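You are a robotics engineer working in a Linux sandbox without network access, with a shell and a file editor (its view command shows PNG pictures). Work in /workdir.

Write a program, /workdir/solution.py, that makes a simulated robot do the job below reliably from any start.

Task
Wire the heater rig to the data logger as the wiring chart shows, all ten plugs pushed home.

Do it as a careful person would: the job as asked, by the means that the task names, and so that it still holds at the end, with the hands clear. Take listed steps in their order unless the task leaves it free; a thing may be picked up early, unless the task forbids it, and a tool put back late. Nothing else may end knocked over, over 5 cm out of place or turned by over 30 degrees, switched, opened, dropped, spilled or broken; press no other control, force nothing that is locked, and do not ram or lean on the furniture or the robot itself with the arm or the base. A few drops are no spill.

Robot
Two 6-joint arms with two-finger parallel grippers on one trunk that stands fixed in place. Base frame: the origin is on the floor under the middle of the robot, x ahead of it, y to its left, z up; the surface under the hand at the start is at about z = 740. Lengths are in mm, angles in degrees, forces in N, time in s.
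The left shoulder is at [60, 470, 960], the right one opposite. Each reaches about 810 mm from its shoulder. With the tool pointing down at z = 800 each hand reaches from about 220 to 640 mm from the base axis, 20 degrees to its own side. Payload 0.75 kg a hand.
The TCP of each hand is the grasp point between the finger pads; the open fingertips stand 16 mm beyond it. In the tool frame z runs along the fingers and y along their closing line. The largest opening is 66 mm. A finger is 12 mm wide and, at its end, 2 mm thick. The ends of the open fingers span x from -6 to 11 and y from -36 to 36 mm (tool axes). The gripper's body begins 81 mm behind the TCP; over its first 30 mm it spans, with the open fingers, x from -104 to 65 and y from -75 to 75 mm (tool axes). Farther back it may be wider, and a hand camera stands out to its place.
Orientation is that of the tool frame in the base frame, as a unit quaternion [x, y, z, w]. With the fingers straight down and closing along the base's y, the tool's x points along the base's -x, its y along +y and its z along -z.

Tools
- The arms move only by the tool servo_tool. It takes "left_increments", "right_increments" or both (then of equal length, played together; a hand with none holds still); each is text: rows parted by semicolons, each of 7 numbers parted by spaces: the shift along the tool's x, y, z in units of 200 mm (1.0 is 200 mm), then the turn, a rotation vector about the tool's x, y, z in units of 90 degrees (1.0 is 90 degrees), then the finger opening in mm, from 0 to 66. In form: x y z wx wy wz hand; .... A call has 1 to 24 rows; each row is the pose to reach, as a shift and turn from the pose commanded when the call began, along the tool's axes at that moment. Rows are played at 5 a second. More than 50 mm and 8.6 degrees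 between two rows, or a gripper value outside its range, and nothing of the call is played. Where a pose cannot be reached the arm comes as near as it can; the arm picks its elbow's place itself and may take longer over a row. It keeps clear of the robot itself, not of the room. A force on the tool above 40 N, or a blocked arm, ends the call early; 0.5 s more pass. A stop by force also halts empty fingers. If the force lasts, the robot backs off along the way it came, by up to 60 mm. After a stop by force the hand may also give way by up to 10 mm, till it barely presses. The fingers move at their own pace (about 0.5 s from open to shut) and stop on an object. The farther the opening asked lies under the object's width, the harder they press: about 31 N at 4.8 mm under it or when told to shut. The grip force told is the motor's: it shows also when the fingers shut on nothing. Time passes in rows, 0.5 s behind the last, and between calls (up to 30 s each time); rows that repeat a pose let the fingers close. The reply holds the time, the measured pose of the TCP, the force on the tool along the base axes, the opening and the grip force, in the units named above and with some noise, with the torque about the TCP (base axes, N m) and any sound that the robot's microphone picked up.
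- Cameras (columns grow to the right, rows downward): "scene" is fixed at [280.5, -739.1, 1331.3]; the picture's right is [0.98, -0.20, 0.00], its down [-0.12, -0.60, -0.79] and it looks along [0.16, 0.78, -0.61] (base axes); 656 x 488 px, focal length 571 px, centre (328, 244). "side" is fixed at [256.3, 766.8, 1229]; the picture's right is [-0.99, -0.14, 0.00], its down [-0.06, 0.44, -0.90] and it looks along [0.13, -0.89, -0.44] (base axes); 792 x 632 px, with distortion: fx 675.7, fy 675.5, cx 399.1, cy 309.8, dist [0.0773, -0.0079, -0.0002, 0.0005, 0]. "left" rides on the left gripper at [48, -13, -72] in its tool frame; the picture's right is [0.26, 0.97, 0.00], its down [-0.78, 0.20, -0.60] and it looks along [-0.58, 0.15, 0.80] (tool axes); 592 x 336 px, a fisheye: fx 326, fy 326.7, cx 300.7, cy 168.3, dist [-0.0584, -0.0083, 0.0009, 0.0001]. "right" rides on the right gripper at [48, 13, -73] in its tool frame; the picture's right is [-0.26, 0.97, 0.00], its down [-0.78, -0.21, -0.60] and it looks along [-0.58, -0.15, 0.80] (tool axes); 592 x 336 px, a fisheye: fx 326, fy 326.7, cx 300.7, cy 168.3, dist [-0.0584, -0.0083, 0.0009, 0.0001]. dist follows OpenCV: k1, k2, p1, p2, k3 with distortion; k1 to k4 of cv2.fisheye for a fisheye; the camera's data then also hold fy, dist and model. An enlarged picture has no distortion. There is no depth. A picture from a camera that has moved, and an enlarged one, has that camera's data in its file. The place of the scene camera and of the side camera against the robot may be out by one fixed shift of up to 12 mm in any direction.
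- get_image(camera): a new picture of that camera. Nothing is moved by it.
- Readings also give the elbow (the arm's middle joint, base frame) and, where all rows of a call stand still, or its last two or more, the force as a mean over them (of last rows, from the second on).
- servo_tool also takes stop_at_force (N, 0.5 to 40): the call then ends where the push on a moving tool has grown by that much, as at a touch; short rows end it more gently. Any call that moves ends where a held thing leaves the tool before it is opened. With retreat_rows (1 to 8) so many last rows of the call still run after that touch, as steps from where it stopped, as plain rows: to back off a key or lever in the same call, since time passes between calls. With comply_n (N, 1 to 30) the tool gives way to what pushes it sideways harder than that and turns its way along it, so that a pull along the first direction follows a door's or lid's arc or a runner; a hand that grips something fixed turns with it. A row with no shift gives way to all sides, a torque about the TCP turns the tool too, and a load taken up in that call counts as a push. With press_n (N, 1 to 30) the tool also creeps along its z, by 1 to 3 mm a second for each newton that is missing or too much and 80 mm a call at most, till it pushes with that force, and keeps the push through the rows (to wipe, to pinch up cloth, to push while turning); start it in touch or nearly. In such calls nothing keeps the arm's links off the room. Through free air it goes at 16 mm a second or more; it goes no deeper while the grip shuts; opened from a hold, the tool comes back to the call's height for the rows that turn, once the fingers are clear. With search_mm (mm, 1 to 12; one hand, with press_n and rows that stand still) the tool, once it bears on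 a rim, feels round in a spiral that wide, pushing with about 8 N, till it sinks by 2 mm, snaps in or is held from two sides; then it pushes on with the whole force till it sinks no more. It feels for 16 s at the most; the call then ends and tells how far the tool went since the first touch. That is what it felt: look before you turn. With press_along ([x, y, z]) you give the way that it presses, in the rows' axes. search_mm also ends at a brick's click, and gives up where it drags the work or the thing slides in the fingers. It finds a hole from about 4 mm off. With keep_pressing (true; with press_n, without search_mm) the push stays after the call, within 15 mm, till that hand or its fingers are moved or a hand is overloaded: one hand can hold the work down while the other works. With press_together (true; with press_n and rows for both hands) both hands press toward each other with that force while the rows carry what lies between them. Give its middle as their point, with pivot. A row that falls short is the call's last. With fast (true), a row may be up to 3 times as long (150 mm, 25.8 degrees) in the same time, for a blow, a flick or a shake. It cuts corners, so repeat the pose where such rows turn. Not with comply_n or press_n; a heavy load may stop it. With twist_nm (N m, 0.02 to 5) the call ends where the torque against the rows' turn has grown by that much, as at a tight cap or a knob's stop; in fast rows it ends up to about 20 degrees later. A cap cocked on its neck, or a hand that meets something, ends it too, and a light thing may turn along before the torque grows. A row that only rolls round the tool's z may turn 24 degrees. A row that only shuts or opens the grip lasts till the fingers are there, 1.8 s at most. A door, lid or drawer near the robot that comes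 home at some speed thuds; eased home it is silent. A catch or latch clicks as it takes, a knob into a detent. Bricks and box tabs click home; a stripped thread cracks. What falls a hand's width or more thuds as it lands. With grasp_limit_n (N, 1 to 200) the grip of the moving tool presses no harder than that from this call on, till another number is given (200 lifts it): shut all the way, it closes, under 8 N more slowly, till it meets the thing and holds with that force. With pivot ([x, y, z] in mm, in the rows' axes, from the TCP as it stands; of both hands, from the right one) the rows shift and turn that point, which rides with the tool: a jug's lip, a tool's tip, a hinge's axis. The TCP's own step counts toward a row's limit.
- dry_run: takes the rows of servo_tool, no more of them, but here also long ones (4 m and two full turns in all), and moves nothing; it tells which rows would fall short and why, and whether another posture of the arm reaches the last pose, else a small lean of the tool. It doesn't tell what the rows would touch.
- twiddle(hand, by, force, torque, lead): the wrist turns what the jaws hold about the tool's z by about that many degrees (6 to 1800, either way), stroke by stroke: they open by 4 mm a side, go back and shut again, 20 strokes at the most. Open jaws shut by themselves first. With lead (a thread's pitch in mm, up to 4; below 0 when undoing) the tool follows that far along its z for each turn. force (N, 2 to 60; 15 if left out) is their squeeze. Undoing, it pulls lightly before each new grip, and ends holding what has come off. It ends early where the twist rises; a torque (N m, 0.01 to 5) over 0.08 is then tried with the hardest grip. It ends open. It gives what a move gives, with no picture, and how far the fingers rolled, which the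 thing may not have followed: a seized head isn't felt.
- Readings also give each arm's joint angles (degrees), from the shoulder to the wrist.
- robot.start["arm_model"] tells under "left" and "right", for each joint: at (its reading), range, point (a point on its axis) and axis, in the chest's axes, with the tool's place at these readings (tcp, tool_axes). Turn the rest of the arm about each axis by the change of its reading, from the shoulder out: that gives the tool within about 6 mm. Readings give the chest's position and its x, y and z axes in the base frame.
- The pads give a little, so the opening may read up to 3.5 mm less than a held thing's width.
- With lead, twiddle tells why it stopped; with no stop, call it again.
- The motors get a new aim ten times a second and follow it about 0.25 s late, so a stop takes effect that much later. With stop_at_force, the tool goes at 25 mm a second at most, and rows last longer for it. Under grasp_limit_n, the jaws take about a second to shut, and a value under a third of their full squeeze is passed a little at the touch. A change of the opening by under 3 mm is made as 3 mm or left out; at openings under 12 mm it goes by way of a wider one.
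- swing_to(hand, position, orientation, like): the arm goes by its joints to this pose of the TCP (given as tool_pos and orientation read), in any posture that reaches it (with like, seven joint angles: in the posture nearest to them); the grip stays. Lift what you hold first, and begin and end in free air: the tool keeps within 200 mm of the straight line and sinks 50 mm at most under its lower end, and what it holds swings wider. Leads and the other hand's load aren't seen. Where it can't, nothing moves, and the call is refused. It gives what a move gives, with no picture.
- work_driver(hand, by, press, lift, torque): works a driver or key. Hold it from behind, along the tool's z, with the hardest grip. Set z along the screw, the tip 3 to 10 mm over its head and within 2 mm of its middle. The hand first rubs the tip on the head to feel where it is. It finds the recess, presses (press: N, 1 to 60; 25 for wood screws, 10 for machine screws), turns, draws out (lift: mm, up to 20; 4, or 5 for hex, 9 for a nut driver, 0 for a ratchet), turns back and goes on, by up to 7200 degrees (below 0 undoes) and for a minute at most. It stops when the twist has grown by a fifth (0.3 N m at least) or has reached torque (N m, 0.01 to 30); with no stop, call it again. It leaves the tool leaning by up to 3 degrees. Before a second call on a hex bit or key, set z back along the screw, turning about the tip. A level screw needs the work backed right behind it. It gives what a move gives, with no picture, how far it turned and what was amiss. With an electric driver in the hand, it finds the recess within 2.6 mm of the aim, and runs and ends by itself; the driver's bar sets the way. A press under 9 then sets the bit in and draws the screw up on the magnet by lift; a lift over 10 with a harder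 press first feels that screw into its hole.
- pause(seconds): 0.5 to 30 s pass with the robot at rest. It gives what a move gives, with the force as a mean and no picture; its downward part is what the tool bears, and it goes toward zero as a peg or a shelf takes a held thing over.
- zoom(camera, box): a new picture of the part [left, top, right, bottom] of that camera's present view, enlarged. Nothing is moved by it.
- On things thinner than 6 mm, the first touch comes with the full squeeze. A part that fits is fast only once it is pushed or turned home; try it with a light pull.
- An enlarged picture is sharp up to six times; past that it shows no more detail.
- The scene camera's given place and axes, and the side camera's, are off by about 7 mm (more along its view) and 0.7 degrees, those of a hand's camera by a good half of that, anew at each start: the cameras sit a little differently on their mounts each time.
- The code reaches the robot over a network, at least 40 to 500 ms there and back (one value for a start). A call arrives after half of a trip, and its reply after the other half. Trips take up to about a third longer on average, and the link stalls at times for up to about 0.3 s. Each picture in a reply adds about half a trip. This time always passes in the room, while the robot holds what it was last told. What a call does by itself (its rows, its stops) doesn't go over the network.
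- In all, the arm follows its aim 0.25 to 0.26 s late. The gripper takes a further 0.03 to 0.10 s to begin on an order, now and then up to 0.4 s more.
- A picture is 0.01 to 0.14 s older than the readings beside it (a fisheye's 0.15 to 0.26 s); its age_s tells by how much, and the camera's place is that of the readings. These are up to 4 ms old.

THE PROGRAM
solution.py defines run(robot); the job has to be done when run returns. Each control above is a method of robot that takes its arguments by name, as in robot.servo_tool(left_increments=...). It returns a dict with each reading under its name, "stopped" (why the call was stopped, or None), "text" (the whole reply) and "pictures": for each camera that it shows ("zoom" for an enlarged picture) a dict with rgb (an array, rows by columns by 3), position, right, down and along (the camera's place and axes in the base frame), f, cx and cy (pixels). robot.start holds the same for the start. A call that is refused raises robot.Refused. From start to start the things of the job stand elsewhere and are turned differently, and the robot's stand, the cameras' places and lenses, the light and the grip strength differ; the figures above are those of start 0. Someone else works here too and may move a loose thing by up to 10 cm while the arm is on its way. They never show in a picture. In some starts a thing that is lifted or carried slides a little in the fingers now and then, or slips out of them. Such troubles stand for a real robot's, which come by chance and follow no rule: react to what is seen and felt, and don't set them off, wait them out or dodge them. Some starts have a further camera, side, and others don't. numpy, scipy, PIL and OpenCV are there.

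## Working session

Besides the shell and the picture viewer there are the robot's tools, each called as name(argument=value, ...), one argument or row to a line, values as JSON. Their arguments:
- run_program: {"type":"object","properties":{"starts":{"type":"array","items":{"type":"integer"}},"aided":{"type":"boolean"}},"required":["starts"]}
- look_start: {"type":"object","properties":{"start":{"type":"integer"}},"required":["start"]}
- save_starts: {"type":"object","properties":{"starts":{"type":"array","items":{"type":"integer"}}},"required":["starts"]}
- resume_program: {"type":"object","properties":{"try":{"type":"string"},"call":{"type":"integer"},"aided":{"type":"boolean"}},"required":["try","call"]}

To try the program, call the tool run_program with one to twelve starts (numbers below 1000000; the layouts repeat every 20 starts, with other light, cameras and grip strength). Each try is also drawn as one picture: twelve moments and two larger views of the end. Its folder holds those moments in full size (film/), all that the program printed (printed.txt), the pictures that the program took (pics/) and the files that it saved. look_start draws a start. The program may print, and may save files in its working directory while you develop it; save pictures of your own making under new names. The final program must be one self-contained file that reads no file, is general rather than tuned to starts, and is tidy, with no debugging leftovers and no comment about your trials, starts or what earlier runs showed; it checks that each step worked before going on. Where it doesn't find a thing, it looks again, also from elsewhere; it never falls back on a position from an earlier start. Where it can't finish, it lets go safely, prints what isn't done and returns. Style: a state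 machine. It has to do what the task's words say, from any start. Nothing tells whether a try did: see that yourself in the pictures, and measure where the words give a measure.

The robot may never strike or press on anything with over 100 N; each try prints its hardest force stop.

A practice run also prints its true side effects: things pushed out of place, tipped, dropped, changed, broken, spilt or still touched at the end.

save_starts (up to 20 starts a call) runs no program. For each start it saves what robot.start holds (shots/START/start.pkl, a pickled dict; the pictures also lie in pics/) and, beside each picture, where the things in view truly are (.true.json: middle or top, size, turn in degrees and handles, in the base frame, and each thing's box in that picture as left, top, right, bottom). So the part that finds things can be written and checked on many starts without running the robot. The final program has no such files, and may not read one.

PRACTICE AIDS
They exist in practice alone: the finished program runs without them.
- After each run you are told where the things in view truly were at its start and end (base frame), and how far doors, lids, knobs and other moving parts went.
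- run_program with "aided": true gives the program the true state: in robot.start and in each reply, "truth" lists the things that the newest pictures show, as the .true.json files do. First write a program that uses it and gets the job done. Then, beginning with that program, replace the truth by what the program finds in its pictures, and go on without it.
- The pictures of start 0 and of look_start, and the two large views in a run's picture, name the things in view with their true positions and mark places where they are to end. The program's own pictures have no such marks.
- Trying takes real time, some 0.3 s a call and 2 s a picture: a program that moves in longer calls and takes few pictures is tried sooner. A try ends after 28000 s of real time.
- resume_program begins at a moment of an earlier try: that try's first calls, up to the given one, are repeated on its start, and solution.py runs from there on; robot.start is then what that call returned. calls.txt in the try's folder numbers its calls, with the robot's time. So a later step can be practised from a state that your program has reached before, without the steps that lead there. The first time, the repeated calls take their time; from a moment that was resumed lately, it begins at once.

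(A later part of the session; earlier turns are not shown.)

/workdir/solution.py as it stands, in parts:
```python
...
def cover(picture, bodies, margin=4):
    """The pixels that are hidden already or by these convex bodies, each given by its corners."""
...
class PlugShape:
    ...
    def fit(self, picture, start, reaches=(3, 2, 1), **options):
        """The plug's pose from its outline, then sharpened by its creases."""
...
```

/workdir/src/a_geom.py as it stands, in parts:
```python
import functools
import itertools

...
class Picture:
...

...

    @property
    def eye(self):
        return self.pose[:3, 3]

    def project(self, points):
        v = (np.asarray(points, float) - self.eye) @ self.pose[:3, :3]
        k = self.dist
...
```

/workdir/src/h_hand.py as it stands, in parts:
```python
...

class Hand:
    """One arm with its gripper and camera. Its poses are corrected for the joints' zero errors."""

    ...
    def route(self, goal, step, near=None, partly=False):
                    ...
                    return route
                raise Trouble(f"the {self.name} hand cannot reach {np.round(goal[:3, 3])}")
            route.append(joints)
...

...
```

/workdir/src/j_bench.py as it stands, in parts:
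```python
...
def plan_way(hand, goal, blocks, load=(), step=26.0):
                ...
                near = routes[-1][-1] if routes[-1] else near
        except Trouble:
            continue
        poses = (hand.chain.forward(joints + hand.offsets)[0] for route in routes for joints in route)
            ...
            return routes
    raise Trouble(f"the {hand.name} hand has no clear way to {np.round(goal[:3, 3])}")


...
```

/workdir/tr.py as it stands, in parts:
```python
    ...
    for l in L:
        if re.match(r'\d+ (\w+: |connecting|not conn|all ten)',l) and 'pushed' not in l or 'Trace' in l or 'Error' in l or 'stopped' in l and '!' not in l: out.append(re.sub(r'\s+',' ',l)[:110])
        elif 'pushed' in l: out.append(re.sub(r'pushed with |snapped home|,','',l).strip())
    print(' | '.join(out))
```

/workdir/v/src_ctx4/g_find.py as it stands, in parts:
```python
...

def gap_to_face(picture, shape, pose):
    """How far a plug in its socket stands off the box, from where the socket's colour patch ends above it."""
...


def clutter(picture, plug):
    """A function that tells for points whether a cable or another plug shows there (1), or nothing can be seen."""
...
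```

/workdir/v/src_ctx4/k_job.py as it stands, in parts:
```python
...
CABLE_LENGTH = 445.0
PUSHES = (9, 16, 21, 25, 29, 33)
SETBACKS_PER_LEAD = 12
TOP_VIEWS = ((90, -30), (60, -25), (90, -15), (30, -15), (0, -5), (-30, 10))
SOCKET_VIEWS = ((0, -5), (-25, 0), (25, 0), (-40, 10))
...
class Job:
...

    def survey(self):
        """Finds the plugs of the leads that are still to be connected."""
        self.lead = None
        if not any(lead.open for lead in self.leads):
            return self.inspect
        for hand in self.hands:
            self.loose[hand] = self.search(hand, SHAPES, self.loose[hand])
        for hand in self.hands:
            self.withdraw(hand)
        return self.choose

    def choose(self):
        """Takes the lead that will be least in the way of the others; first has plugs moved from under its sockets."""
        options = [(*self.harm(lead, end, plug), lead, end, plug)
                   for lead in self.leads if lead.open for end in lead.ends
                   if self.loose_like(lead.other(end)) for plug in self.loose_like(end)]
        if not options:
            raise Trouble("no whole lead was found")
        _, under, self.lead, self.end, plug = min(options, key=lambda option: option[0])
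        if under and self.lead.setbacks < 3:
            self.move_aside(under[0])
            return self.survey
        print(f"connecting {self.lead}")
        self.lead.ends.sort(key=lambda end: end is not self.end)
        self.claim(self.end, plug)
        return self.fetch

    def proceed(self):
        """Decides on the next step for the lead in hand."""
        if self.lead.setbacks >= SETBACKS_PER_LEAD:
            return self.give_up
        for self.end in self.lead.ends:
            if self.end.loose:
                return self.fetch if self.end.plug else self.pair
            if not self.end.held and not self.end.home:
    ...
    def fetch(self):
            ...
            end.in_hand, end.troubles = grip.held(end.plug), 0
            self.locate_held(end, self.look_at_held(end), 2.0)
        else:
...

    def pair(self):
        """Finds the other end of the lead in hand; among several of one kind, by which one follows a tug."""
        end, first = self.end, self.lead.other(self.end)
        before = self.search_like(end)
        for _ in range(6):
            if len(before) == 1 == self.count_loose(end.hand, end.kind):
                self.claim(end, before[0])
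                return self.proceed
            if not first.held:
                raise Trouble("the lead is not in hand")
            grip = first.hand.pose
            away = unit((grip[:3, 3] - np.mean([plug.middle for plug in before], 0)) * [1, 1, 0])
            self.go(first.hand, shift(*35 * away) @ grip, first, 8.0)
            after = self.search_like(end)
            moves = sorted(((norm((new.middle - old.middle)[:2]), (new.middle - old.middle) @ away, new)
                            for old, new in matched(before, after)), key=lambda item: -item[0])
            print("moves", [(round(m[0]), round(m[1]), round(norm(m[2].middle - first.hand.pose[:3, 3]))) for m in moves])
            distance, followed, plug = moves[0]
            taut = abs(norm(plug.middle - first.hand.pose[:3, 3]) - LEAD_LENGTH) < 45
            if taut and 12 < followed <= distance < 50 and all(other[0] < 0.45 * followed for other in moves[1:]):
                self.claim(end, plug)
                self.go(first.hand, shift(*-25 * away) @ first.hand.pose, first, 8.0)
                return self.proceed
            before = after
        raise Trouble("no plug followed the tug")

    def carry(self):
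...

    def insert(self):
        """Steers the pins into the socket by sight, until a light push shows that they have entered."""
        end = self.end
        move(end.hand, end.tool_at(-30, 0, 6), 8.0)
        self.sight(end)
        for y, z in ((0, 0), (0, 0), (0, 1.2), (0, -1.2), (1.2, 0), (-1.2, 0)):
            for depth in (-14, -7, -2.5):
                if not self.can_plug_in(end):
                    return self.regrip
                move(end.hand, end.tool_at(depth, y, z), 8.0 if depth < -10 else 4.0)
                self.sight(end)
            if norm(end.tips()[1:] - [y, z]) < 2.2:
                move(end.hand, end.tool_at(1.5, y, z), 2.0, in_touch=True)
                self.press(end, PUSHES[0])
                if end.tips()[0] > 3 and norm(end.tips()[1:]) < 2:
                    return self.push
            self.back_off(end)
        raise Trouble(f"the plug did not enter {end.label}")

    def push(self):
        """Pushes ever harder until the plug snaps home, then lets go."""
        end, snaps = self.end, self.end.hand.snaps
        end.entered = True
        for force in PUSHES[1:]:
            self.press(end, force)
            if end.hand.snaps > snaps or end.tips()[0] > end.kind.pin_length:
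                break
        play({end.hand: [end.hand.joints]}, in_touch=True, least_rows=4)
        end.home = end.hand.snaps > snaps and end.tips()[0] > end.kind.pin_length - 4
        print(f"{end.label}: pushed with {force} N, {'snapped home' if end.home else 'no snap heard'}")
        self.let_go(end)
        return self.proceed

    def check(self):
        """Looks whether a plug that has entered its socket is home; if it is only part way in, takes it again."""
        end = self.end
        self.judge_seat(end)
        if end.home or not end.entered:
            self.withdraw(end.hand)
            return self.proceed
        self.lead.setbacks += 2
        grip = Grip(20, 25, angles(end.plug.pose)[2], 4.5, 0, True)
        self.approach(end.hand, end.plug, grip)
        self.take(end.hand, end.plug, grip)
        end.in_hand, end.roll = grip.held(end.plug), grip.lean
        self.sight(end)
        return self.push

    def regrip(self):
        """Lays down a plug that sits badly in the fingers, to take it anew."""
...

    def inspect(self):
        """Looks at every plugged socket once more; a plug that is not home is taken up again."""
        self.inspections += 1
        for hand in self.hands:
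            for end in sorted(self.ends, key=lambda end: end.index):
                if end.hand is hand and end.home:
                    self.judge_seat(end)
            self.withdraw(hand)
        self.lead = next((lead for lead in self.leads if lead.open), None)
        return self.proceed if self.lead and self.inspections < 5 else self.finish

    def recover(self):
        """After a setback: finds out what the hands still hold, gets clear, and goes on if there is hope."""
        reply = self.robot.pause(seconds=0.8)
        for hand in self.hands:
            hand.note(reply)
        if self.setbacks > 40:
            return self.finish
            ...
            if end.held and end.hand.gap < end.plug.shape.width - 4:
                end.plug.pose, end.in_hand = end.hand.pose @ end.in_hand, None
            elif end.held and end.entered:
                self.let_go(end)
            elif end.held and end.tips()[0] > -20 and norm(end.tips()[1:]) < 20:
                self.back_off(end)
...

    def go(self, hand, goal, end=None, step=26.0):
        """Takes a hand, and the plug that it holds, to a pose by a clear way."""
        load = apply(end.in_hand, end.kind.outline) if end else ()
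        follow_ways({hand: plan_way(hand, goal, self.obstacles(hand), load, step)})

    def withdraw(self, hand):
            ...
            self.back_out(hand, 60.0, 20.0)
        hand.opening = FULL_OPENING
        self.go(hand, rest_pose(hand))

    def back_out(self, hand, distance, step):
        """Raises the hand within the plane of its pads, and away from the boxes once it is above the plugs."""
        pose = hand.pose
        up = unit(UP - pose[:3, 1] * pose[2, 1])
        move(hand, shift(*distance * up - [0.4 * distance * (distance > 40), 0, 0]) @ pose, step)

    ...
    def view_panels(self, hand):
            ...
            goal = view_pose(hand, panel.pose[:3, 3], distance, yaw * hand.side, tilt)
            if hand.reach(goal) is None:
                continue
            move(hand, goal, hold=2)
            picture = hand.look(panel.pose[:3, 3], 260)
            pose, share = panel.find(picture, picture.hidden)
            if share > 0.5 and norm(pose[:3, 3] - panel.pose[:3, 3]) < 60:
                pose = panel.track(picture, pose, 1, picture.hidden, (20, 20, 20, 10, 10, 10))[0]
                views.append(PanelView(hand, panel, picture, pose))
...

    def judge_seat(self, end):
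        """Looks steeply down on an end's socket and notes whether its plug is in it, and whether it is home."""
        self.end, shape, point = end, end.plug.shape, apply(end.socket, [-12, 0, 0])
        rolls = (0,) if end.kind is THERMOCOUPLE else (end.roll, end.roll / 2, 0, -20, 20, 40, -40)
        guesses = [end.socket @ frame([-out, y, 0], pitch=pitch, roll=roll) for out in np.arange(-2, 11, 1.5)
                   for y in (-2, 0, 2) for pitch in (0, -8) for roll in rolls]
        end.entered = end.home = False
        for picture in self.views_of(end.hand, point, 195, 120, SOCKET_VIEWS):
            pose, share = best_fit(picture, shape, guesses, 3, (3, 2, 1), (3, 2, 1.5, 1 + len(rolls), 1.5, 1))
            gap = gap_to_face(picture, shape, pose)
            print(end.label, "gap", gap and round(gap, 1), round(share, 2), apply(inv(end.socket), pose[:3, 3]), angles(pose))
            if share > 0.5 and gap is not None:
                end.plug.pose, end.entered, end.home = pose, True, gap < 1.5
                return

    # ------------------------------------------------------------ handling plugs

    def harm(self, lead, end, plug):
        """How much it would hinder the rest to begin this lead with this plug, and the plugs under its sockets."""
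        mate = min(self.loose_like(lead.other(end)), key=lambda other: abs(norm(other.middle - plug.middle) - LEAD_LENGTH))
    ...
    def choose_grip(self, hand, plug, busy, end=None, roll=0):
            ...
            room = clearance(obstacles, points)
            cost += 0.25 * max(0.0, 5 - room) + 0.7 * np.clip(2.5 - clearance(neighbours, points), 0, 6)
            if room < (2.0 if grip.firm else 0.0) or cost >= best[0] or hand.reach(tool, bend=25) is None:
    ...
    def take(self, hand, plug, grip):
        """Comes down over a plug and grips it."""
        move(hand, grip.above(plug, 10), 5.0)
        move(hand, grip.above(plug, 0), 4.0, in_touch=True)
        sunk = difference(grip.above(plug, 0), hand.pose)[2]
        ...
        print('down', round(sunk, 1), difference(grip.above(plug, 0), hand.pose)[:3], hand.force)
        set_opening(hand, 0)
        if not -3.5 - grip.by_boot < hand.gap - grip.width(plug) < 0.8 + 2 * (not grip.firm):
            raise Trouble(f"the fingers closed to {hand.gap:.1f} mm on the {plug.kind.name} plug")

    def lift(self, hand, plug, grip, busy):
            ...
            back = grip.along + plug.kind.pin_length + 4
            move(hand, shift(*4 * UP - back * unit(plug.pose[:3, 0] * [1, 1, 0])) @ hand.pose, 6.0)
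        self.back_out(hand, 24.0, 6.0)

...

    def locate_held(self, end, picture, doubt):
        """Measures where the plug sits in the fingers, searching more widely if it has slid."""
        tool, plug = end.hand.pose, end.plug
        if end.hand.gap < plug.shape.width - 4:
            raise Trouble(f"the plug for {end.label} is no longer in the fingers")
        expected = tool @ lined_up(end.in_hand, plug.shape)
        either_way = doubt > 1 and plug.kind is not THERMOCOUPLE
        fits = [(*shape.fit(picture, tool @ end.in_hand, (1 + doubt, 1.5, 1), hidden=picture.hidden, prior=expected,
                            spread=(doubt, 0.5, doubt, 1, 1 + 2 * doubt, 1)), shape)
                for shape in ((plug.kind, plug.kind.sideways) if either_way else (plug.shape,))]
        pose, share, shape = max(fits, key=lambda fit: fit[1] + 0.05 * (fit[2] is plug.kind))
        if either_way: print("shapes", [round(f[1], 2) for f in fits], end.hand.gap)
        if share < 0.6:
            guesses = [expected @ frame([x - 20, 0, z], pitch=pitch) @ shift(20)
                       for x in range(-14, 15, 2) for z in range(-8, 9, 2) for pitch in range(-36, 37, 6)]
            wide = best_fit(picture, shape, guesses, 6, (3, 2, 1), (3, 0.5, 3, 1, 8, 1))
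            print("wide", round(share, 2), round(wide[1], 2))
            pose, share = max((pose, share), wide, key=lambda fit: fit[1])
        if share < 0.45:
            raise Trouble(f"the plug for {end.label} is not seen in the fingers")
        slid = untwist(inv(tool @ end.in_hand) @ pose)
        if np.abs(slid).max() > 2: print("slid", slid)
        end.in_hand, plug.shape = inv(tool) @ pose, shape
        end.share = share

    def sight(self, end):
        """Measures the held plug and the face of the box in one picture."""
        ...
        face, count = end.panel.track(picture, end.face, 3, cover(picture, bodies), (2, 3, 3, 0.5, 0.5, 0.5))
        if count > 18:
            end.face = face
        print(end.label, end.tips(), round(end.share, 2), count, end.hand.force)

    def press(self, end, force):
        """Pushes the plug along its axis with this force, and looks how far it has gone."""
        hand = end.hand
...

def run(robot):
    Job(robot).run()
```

```bash
cd /workdir && python3 - <<'E'
def sub(f,a,b,n=1):
    s=open(f).read(); assert s.count(a)>=1,(f,a); assert n!=1 or s.count(a)==1,(f,a,s.count(a)); open(f,'w').write(s.replace(a,b))
def method(f,name,new):
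    import re
    s=open(f).read(); i=s.index(f'    def {name}(')
    m=re.compile(r'\n\n(    def |    # ---|    @|\n)').search(s,i)
    open(f,'w').write(s[:i]+new.strip('\n')+s[m.start():])
g='src/g_find.py'
s=open(g).read(); i=s.index('def gap_to_face'); j=s.index('def clutter')
open(g,'w').write(s[:i]+'''def plug_in_socket(picture, shape, socket):
    """The pose of a plug that sticks in this socket, with the share of its outline that agrees."""
    guesses = [socket @ frame([-out, 0, 0], roll=roll) for out in range(shape.pin_length)
               for roll in ((0,) if shape is THERMOCOUPLE else range(-40, 50, 10))]
    return best_fit(picture, shape, guesses, 3, (2, 1), (3, 0.3, 0.3, 4, 1.5, 1))


'''+s[j:])
f='src/k_job.py'
sub(f,'''PUSHES = (9, 16, 21, 25, 29, 33)
SETBACKS_PER_LEAD = 12
''','''FEELING_PUSHES = ((9, -1.2), (16, 2.5))
FIRM_PUSHES = (21, 25, 29, 33)
HOME_GAP = 2.3
SETBACKS_PER_LEAD = 16
SETBACKS_IN_ALL = 60
''')
sub(f,'''    @property
    def open(self):''','''    @property
    def begun(self):
        return any(end.entered for end in self.ends)

    @property
    def open(self):''')
method(f,'survey','''
    def survey(self):
        """Goes on with a lead that is half in, or else finds the plugs of those that are still to be connected."""
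        self.lead = next((lead for lead in self.leads if lead.open and lead.begun), None)
        if self.lead:
            return self.proceed
        if not any(lead.open for lead in self.leads):
            return self.inspect
        for hand in self.hands:
            self.loose[hand] = self.search(hand, SHAPES, self.loose[hand])
            self.withdraw(hand)
        return self.choose
''')
method(f,'choose','''
    def choose(self):
        """Takes the lead that will be least in the way of the others; first has plugs moved from under its sockets."""
        leads = [lead for lead in self.leads if lead.open]
        tethered = [(end.hand, end.kind) for lead in self.leads if lead.begun for end in lead.ends if end.loose]
        options = [(*self.harm(lead, end, plug), lead, end, plug) for lead in leads for end in lead.ends
                   if self.loose_like(lead.other(end)) and (end.hand, end.kind) not in tethered
                   for plug in self.loose_like(end)]
        if not options:
            for lead in leads:
                lead.setbacks += SETBACKS_PER_LEAD / 3
            raise Trouble("no whole lead was found")
        _, under, self.lead, self.end, plug = min(options, key=lambda option: option[0])
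        for end in self.lead.ends:
            end.plug = None
        if under and self.lead.setbacks < 4:
            self.move_aside(under[0])
            return self.survey
        print(f"connecting {self.lead}")
        self.lead.ends.sort(key=lambda end: end is not self.end)
        self.claim(self.end, plug)
        return self.fetch
''')
method(f,'pair','''
    def pair(self):
        """Finds the other end of the lead in hand; among several of one kind, by which one follows a tug."""
        end, first = self.end, self.lead.other(self.end)
        plugs, suspect, start = self.search_like(end), None, first.hand.pose
        if len(plugs) == 1 == self.count_loose(end.hand, end.kind):
            self.claim(end, plugs[0])
            return self.proceed
        for _ in range(5):
            away = unit((first.hand.pose[:3, 3] - np.mean([plug.middle for plug in plugs], 0)) * [1, 1, 0])
            with contextlib.suppress(Trouble):
                self.go(first.hand, shift(*35 * away + 18 * UP) @ first.hand.pose, first, 8.0, stop_at_force=18)
            before, plugs = plugs, self.search_like(end)
            old, new, followed = follower(before, plugs, away)
            slack = LEAD_LENGTH - norm(new.middle - first.hand.pose[:3, 3])
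            print("moves", round(followed), round(slack), [round(norm((a.middle - b.middle)[:2])) for a, b in matched(before, plugs)])
            if slack > -20 and (followed > 20 and slack < 45 or followed > 5 and old is suspect):
                self.claim(end, new)
                self.go(first.hand, shift(*-25 * away) @ first.hand.pose, first, 8.0)
                return self.proceed
            suspect = new if followed > 5 else None
        self.go(first.hand, shift(z=30) @ start, first, 12.0)
        self.end = first
        self.lead.setbacks += 2
        return self.regrip
''')
method(f,'insert','''
    def insert(self):
        """Steers the pins into the socket by sight, until a light push shows that they have entered."""
        end = self.end
        move(end.hand, end.tool_at(-30, 0, 6), 8.0)
        self.sight(end)
        for y, z in ((0, 0), (0, 0), (0, 1.8), (0, -1.8), (1.8, 0), (-1.8, 0)):
            for depth in (-14, -8, -4, -4, -4):
                if not self.can_plug_in(end):
                    return self.regrip
                move(end.hand, end.tool_at(depth, y, z), 8.0 if depth < -10 else 4.0)
                self.sight(end)
                if end.tips()[0] > -6.5 and norm(end.tips()[1:] - [y, z]) < 1.3:
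                    break
            end.hand.snapped = False
            move(end.hand, end.tool_at(2, y, z), 2.0, in_touch=True)
            if all(self.press(end, force) > depth and norm(end.tips()[1:]) < 3 or end.hand.snapped
                   for force, depth in FEELING_PUSHES):
                return self.push
            self.back_off(end)
        raise Trouble(f"the plug did not enter {end.label}")
''')
method(f,'push','''
    def push(self):
        """Pushes ever harder until the plug snaps home, then lets go."""
        end, hand = self.end, self.end.hand
        end.entered = True
        for force in FIRM_PUSHES:
            if not hand.snapped:
                self.press(end, force)
        play({hand: [hand.joints]}, in_touch=True, least_rows=4)
        end.home = hand.snapped and end.tips()[0] > end.kind.pin_length - 4
        print(f"{end.label}: {'snapped home' if end.home else 'pushed in, but no snap was heard'}")
        self.let_go(end)
        return self.proceed
''')
method(f,'check','''
    def check(self):
        """Looks whether a plug that has entered its socket is home; if it is only part way in, takes it again."""
        end = self.end
        self.judge_seat(end)
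        if end.home or not end.entered:
            self.withdraw(end.hand)
            return self.proceed
        self.lead.setbacks += 3
        grip = Grip(20, 25, angles(end.plug.pose)[2], 4.5, 0, firm=True)
        self.approach(end.hand, end.plug, grip)
        self.take(end.hand, end.plug, grip)
        end.in_hand, end.roll, end.hand.snapped = grip.held(end.plug), grip.lean, False
        self.sight(end)
        return self.push
''')
method(f,'inspect','''
    def inspect(self):
        """Looks at every plugged socket once more; whatever is not home gets another try."""
        self.inspections += 1
        for hand in self.hands:
            for end in sorted(self.ends, key=lambda end: end.index):
                if end.hand is hand and end.home:
                    self.judge_seat(end)
            self.withdraw(hand)
        if all(lead.done for lead in self.leads) or self.inspections > 2:
            return self.finish
        for lead in self.leads:
            lead.setbacks = min(lead.setbacks, SETBACKS_PER_LEAD / 2)
        return self.survey
''')
sub(f,'if self.setbacks > 40:','if self.setbacks > SETBACKS_IN_ALL:')
sub(f,'''    def go(self, hand, goal, end=None, step=26.0):''','''    def go(self, hand, goal, end=None, step=26.0, **options):''')
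sub(f,'self.obstacles(hand), load, step)})','self.obstacles(hand), load, step)}, **options)')
sub(f,'''        move(hand, shift(*distance * up - [0.4 * distance * (distance > 40), 0, 0]) @ pose, step)''',
'''        goal = shift(*distance * up - [0.4 * distance * (distance > 40), 0, 0]) @ pose
        play({hand: hand.route(goal, step, partly=True)})''')
sub(f,'''            if hand.reach(goal) is None:
                continue
            move(hand, goal, hold=2)
''','''            try:
                move(hand, goal, hold=2)
            except OutOfReach:
                continue
''')
sub(f,'''                hand.opening = FULL_OPENING
                self.go(hand, goal)
                yield hand.look(point, field)
''','''                hand.opening = FULL_OPENING
                try:
                    self.go(hand, goal)
                except OutOfReach:
                    continue
                yield hand.look(point, field)
''')
method(f,'judge_seat','''
    def judge_seat(self, end):
        """Looks steeply down on an end's socket and notes whether its plug is in it, and whether it is home."""
        self.end, shape, colours = end, end.plug.shape, []
        bodies = [apply(other.seat, other.kind.outline) for other in self.ends if other.entered]
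        for picture in self.views_of(end.hand, apply(end.socket, [-12, 0, 0]), 195, 120, SOCKET_VIEWS):
            face, count = end.panel.track(picture, end.panel.pose, 4, cover(picture, bodies), (3, 3, 3, 0.5, 0.5, 0.5))
            socket = face @ end.panel.socket(end.index)
            pose, share = plug_in_socket(picture, shape, socket)
            gap = -apply(inv(socket), pose[:3, 3])[0]
            top = cue_grid(picture, socket, np.arange(-32, -12, 2), (-3, 0, 3), shape.height / 2, shape.cue)
            colours.append(np.mean(top > picture.levels[shape.cue]))
            print(end.label, "gap", round(gap, 1), round(share, 2), count, round(colours[-1], 2))
            if count > 18 and share > (0.45 if gap < HOME_GAP else 0.55):
                end.plug.pose, end.face, end.home = pose, face, gap < HOME_GAP
                return
        if not end.home or max(colours, default=1) < 0.3:
            end.entered = end.home = False
''')
sub(f,'0.7 * np.clip(2.5 - clearance(neighbours, points), 0, 6)','np.clip(2.5 - clearance(neighbours, points), 0, 6)')
sub(f,'''        move(hand, grip.above(plug, 10), 5.0)
''','''        steer(hand, grip.above(plug, 10), 5.0, 1.5)
''')
sub(f,'''            move(hand, shift(*4 * UP - back * unit(plug.pose[:3, 0] * [1, 1, 0])) @ hand.pose, 6.0)
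''','''            goal = shift(*4 * UP - back * unit(plug.pose[:3, 0] * [1, 1, 0])) @ hand.pose
            play({hand: hand.route(goal, 6.0, partly=True)})
''')
method(f,'locate_held','''
    def locate_held(self, end, picture, doubt):
        """Measures where the plug sits in the fingers, searching more widely if it has slid."""
        tool, plug = end.hand.pose, end.plug
        if end.hand.gap < plug.shape.width - 4:
            raise Trouble(f"the plug for {end.label} is no longer in the fingers")
        expected = tool @ lined_up(end.in_hand, plug.shape)
        either_way = doubt > 1 and plug.kind is not THERMOCOUPLE
        fits = [(*shape.fit(picture, tool @ end.in_hand, (1 + doubt, 1.5, 1), hidden=picture.hidden, prior=expected,
                            spread=(doubt, 0.5, doubt, 4, 1 + 2 * doubt, 1)), shape)
                for shape in ((plug.kind, plug.kind.sideways) if either_way else (plug.shape,))]
        pose, share, shape = max(fits, key=lambda fit: fit[1] + 0.05 * (fit[2] is plug.kind))
        if share < 0.6:
            guesses = [expected @ frame([x - 20, 0, z], pitch=pitch, roll=roll) @ shift(20) for roll in (0, -12, 12)
                       for x in range(-14, 15, 2) for z in range(-8, 9, 2) for pitch in range(-36, 37, 6)]
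            wide = best_fit(picture, shape, guesses, 6, (3, 2, 1), (3, 0.5, 3, 4, 8, 1))
            print("wide", round(share, 2), round(wide[1], 2))
            if wide[1] > share + 0.12:
                pose, share = wide
        if share < 0.3:
            raise Trouble(f"the plug for {end.label} is not seen in the fingers")
        slid = untwist(inv(tool @ end.in_hand) @ pose)
        if np.abs(slid).max() > 2.5: print("slid", slid)
        end.in_hand, plug.shape = inv(tool) @ pose, shape
        end.share = share
''')
sub(f,'''        if count > 18:
            end.face = face
        print(end''','''        if count > 18:
            known, seen = ((pose @ end.panel.socket(end.index))[:3, 3] for pose in (end.panel.pose, face))
            ray = unit(known - picture.eye)
            end.face = shift(*seen - known - 0.7 * ((seen - known) @ ray) * ray) @ end.panel.pose
        print(end''')
sub(f,'''and looks how far it has gone."""''','''and gives how deep the pins then are."""''')
sub(f,'''                raise
        self.sight(end)
''','''                raise
        self.sight(end)
        return end.tips()[0]
''')
sub(f,'''def run(robot):''','''def follower(before, after, away):
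    """The plug that moved most between two looks (as it was and is), and how far it alone followed a tug that way."""
    pairs = sorted(matched(before, after), key=lambda pair: -norm((pair[1].middle - pair[0].middle)[:2]))
    moves = [(new.middle - old.middle)[:2] for old, new in pairs]
    followed = moves[0] @ away[:2]
    alone = all(norm(other) < 0.4 * followed for other in moves[1:])
    return *pairs[0], followed if alone and norm(moves[0]) < min(followed / 0.6, 60) else 0.0


def run(robot):''')
sub('src/a_geom.py','import functools\n','import contextlib\nimport functools\n')
h='src/h_hand.py'
sub(h,'''class Hand:''','''class OutOfReach(Trouble):
    """A hand cannot get to a pose; nothing has moved."""


class Hand:''')
sub(h,'raise Trouble(f"the {self.name} hand cannot reach','raise OutOfReach(f"the {self.name} hand cannot reach')
sub('src/j_bench.py','        except Trouble:\n            continue','        except OutOfReach:\n            continue')
sub('src/j_bench.py','raise Trouble(f"the {hand.name} hand has no clear way','raise OutOfReach(f"the {hand.name} hand has no clear way')
E
grep -n "PATCH_\|snaps\|PUSHES" src/*.py | cut -c1-140; cat src/*.py xdev.py > solution.py; python3 -c "import solution"; cat replay.py
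```

```text
src/d_face.py:9:PATCH_HALF_HEIGHT = 9.0
src/d_face.py:10:PATCH_THICKNESS = 0.3
src/d_face.py:38:            corners = middle + np.array([(-PATCH_THICKNESS, y * half, z * PATCH_HALF_HEIGHT)
src/k_job.py:8:FEELING_PUSHES = ((9, -1.2), (16, 2.5))
src/k_job.py:9:FIRM_PUSHES = (21, 25, 29, 33)
src/k_job.py:266:                   for force, depth in FEELING_PUSHES):
src/k_job.py:272:        """Pushes ever harder until the plug snaps home, then lets go."""
src/k_job.py:275:        for force in FIRM_PUSHES:
"""replay a run with its own solution.py and the new xdev, to get looks.pkl"""
from dev import *
import sys,os
d=os.path.abspath(sys.argv[1]); N=int(sys.argv[2]); start,log=pickle.load(open(d+'/log.pkl','rb')); P=runpics(d)
class Stop(BaseException): pass
class R:
    class Refused(Exception): pass
    def __init__(s): s.start=start; s.n=0
    def __getattr__(s,name):
        def f(**k):
            if s.n>=N: raise Stop
            n,kk,r=log[s.n]; s.n+=1
            assert n==name,(s.n,n,name); r=dict(r)
            if s.n in P: r['pictures']={c:dict(p,rgb=cv2.imread(P[s.n])[:,:,::-1].copy()) for c,p in r['pictures'].items()}
            return r
        return f
code=open(d+'/solution.py').read().split('import pickle, time, copy')[0]+open('xdev.py').read()
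os.makedirs('v/rp',exist_ok=True); os.chdir('v/rp'); g={}; exec(code,g)
try: g['run'](R())
except Stop: pass
os.system(f'cp looks.pkl {d}/')
```

```bash
cd /workdir && python3 - <<'E'
def sub(f,a,b,n=1):
    s=open(f).read(); assert s.count(a)>=1,(f,a); assert n!=1 or s.count(a)==1,(f,a,s.count(a)); open(f,'w').write(s.replace(a,b))
f='src/k_job.py'
sub(f,'''            elif end.held and end.entered:
                self.let_go(end)
''','''            elif end.held and (end.entered or end.hand.snapped):
                end.entered = True
                self.let_go(end)
''')
sub(f,'''        end.plug.pose, end.in_hand = end.hand.pose @ end.in_hand, None
        set_opening(end.hand, end.plug.shape.width + 8)
''','''        end.plug.pose, end.in_hand = end.hand.pose @ end.in_hand, None
        set_opening(end.hand, end.plug.shape.width + 8)
''')
sub(f,'''            end.hand.snapped = False
            move(end.hand, end.tool_at(2, y, z)''','''            move(end.hand, end.tool_at(2, y, z)''')
sub(f,'''        end.in_hand, end.roll, end.hand.snapped = grip.held(end.plug), grip.lean, False
''','''        end.in_hand, end.roll = grip.held(end.plug), grip.lean
''')
sub(f,'''        set_opening(hand, 0)
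''','''        set_opening(hand, 0)
        hand.snapped = False
''')
sub(f,'''            for depth in (-14, -8, -4, -4, -4):
''','''            end.hand.snapped = False
            for depth in (-14, -8, -4, -4, -4):
''')
s=open('tr.py').read()
s=s.replace("and 'pushed' not in l or","and 'snap' not in l or").replace("elif 'pushed' in l: out.append(re.sub(r'pushed with |snapped home|,','',l).strip())","elif 'snapped home' in l or 'no snap' in l: out.append(re.sub(r': snapped home|,','',l).strip())")
open('tr.py','w').write(s)
E
cat src/*.py xdev.py > solution.py; python3 -c "import solution"
```

```text
(no output)
```

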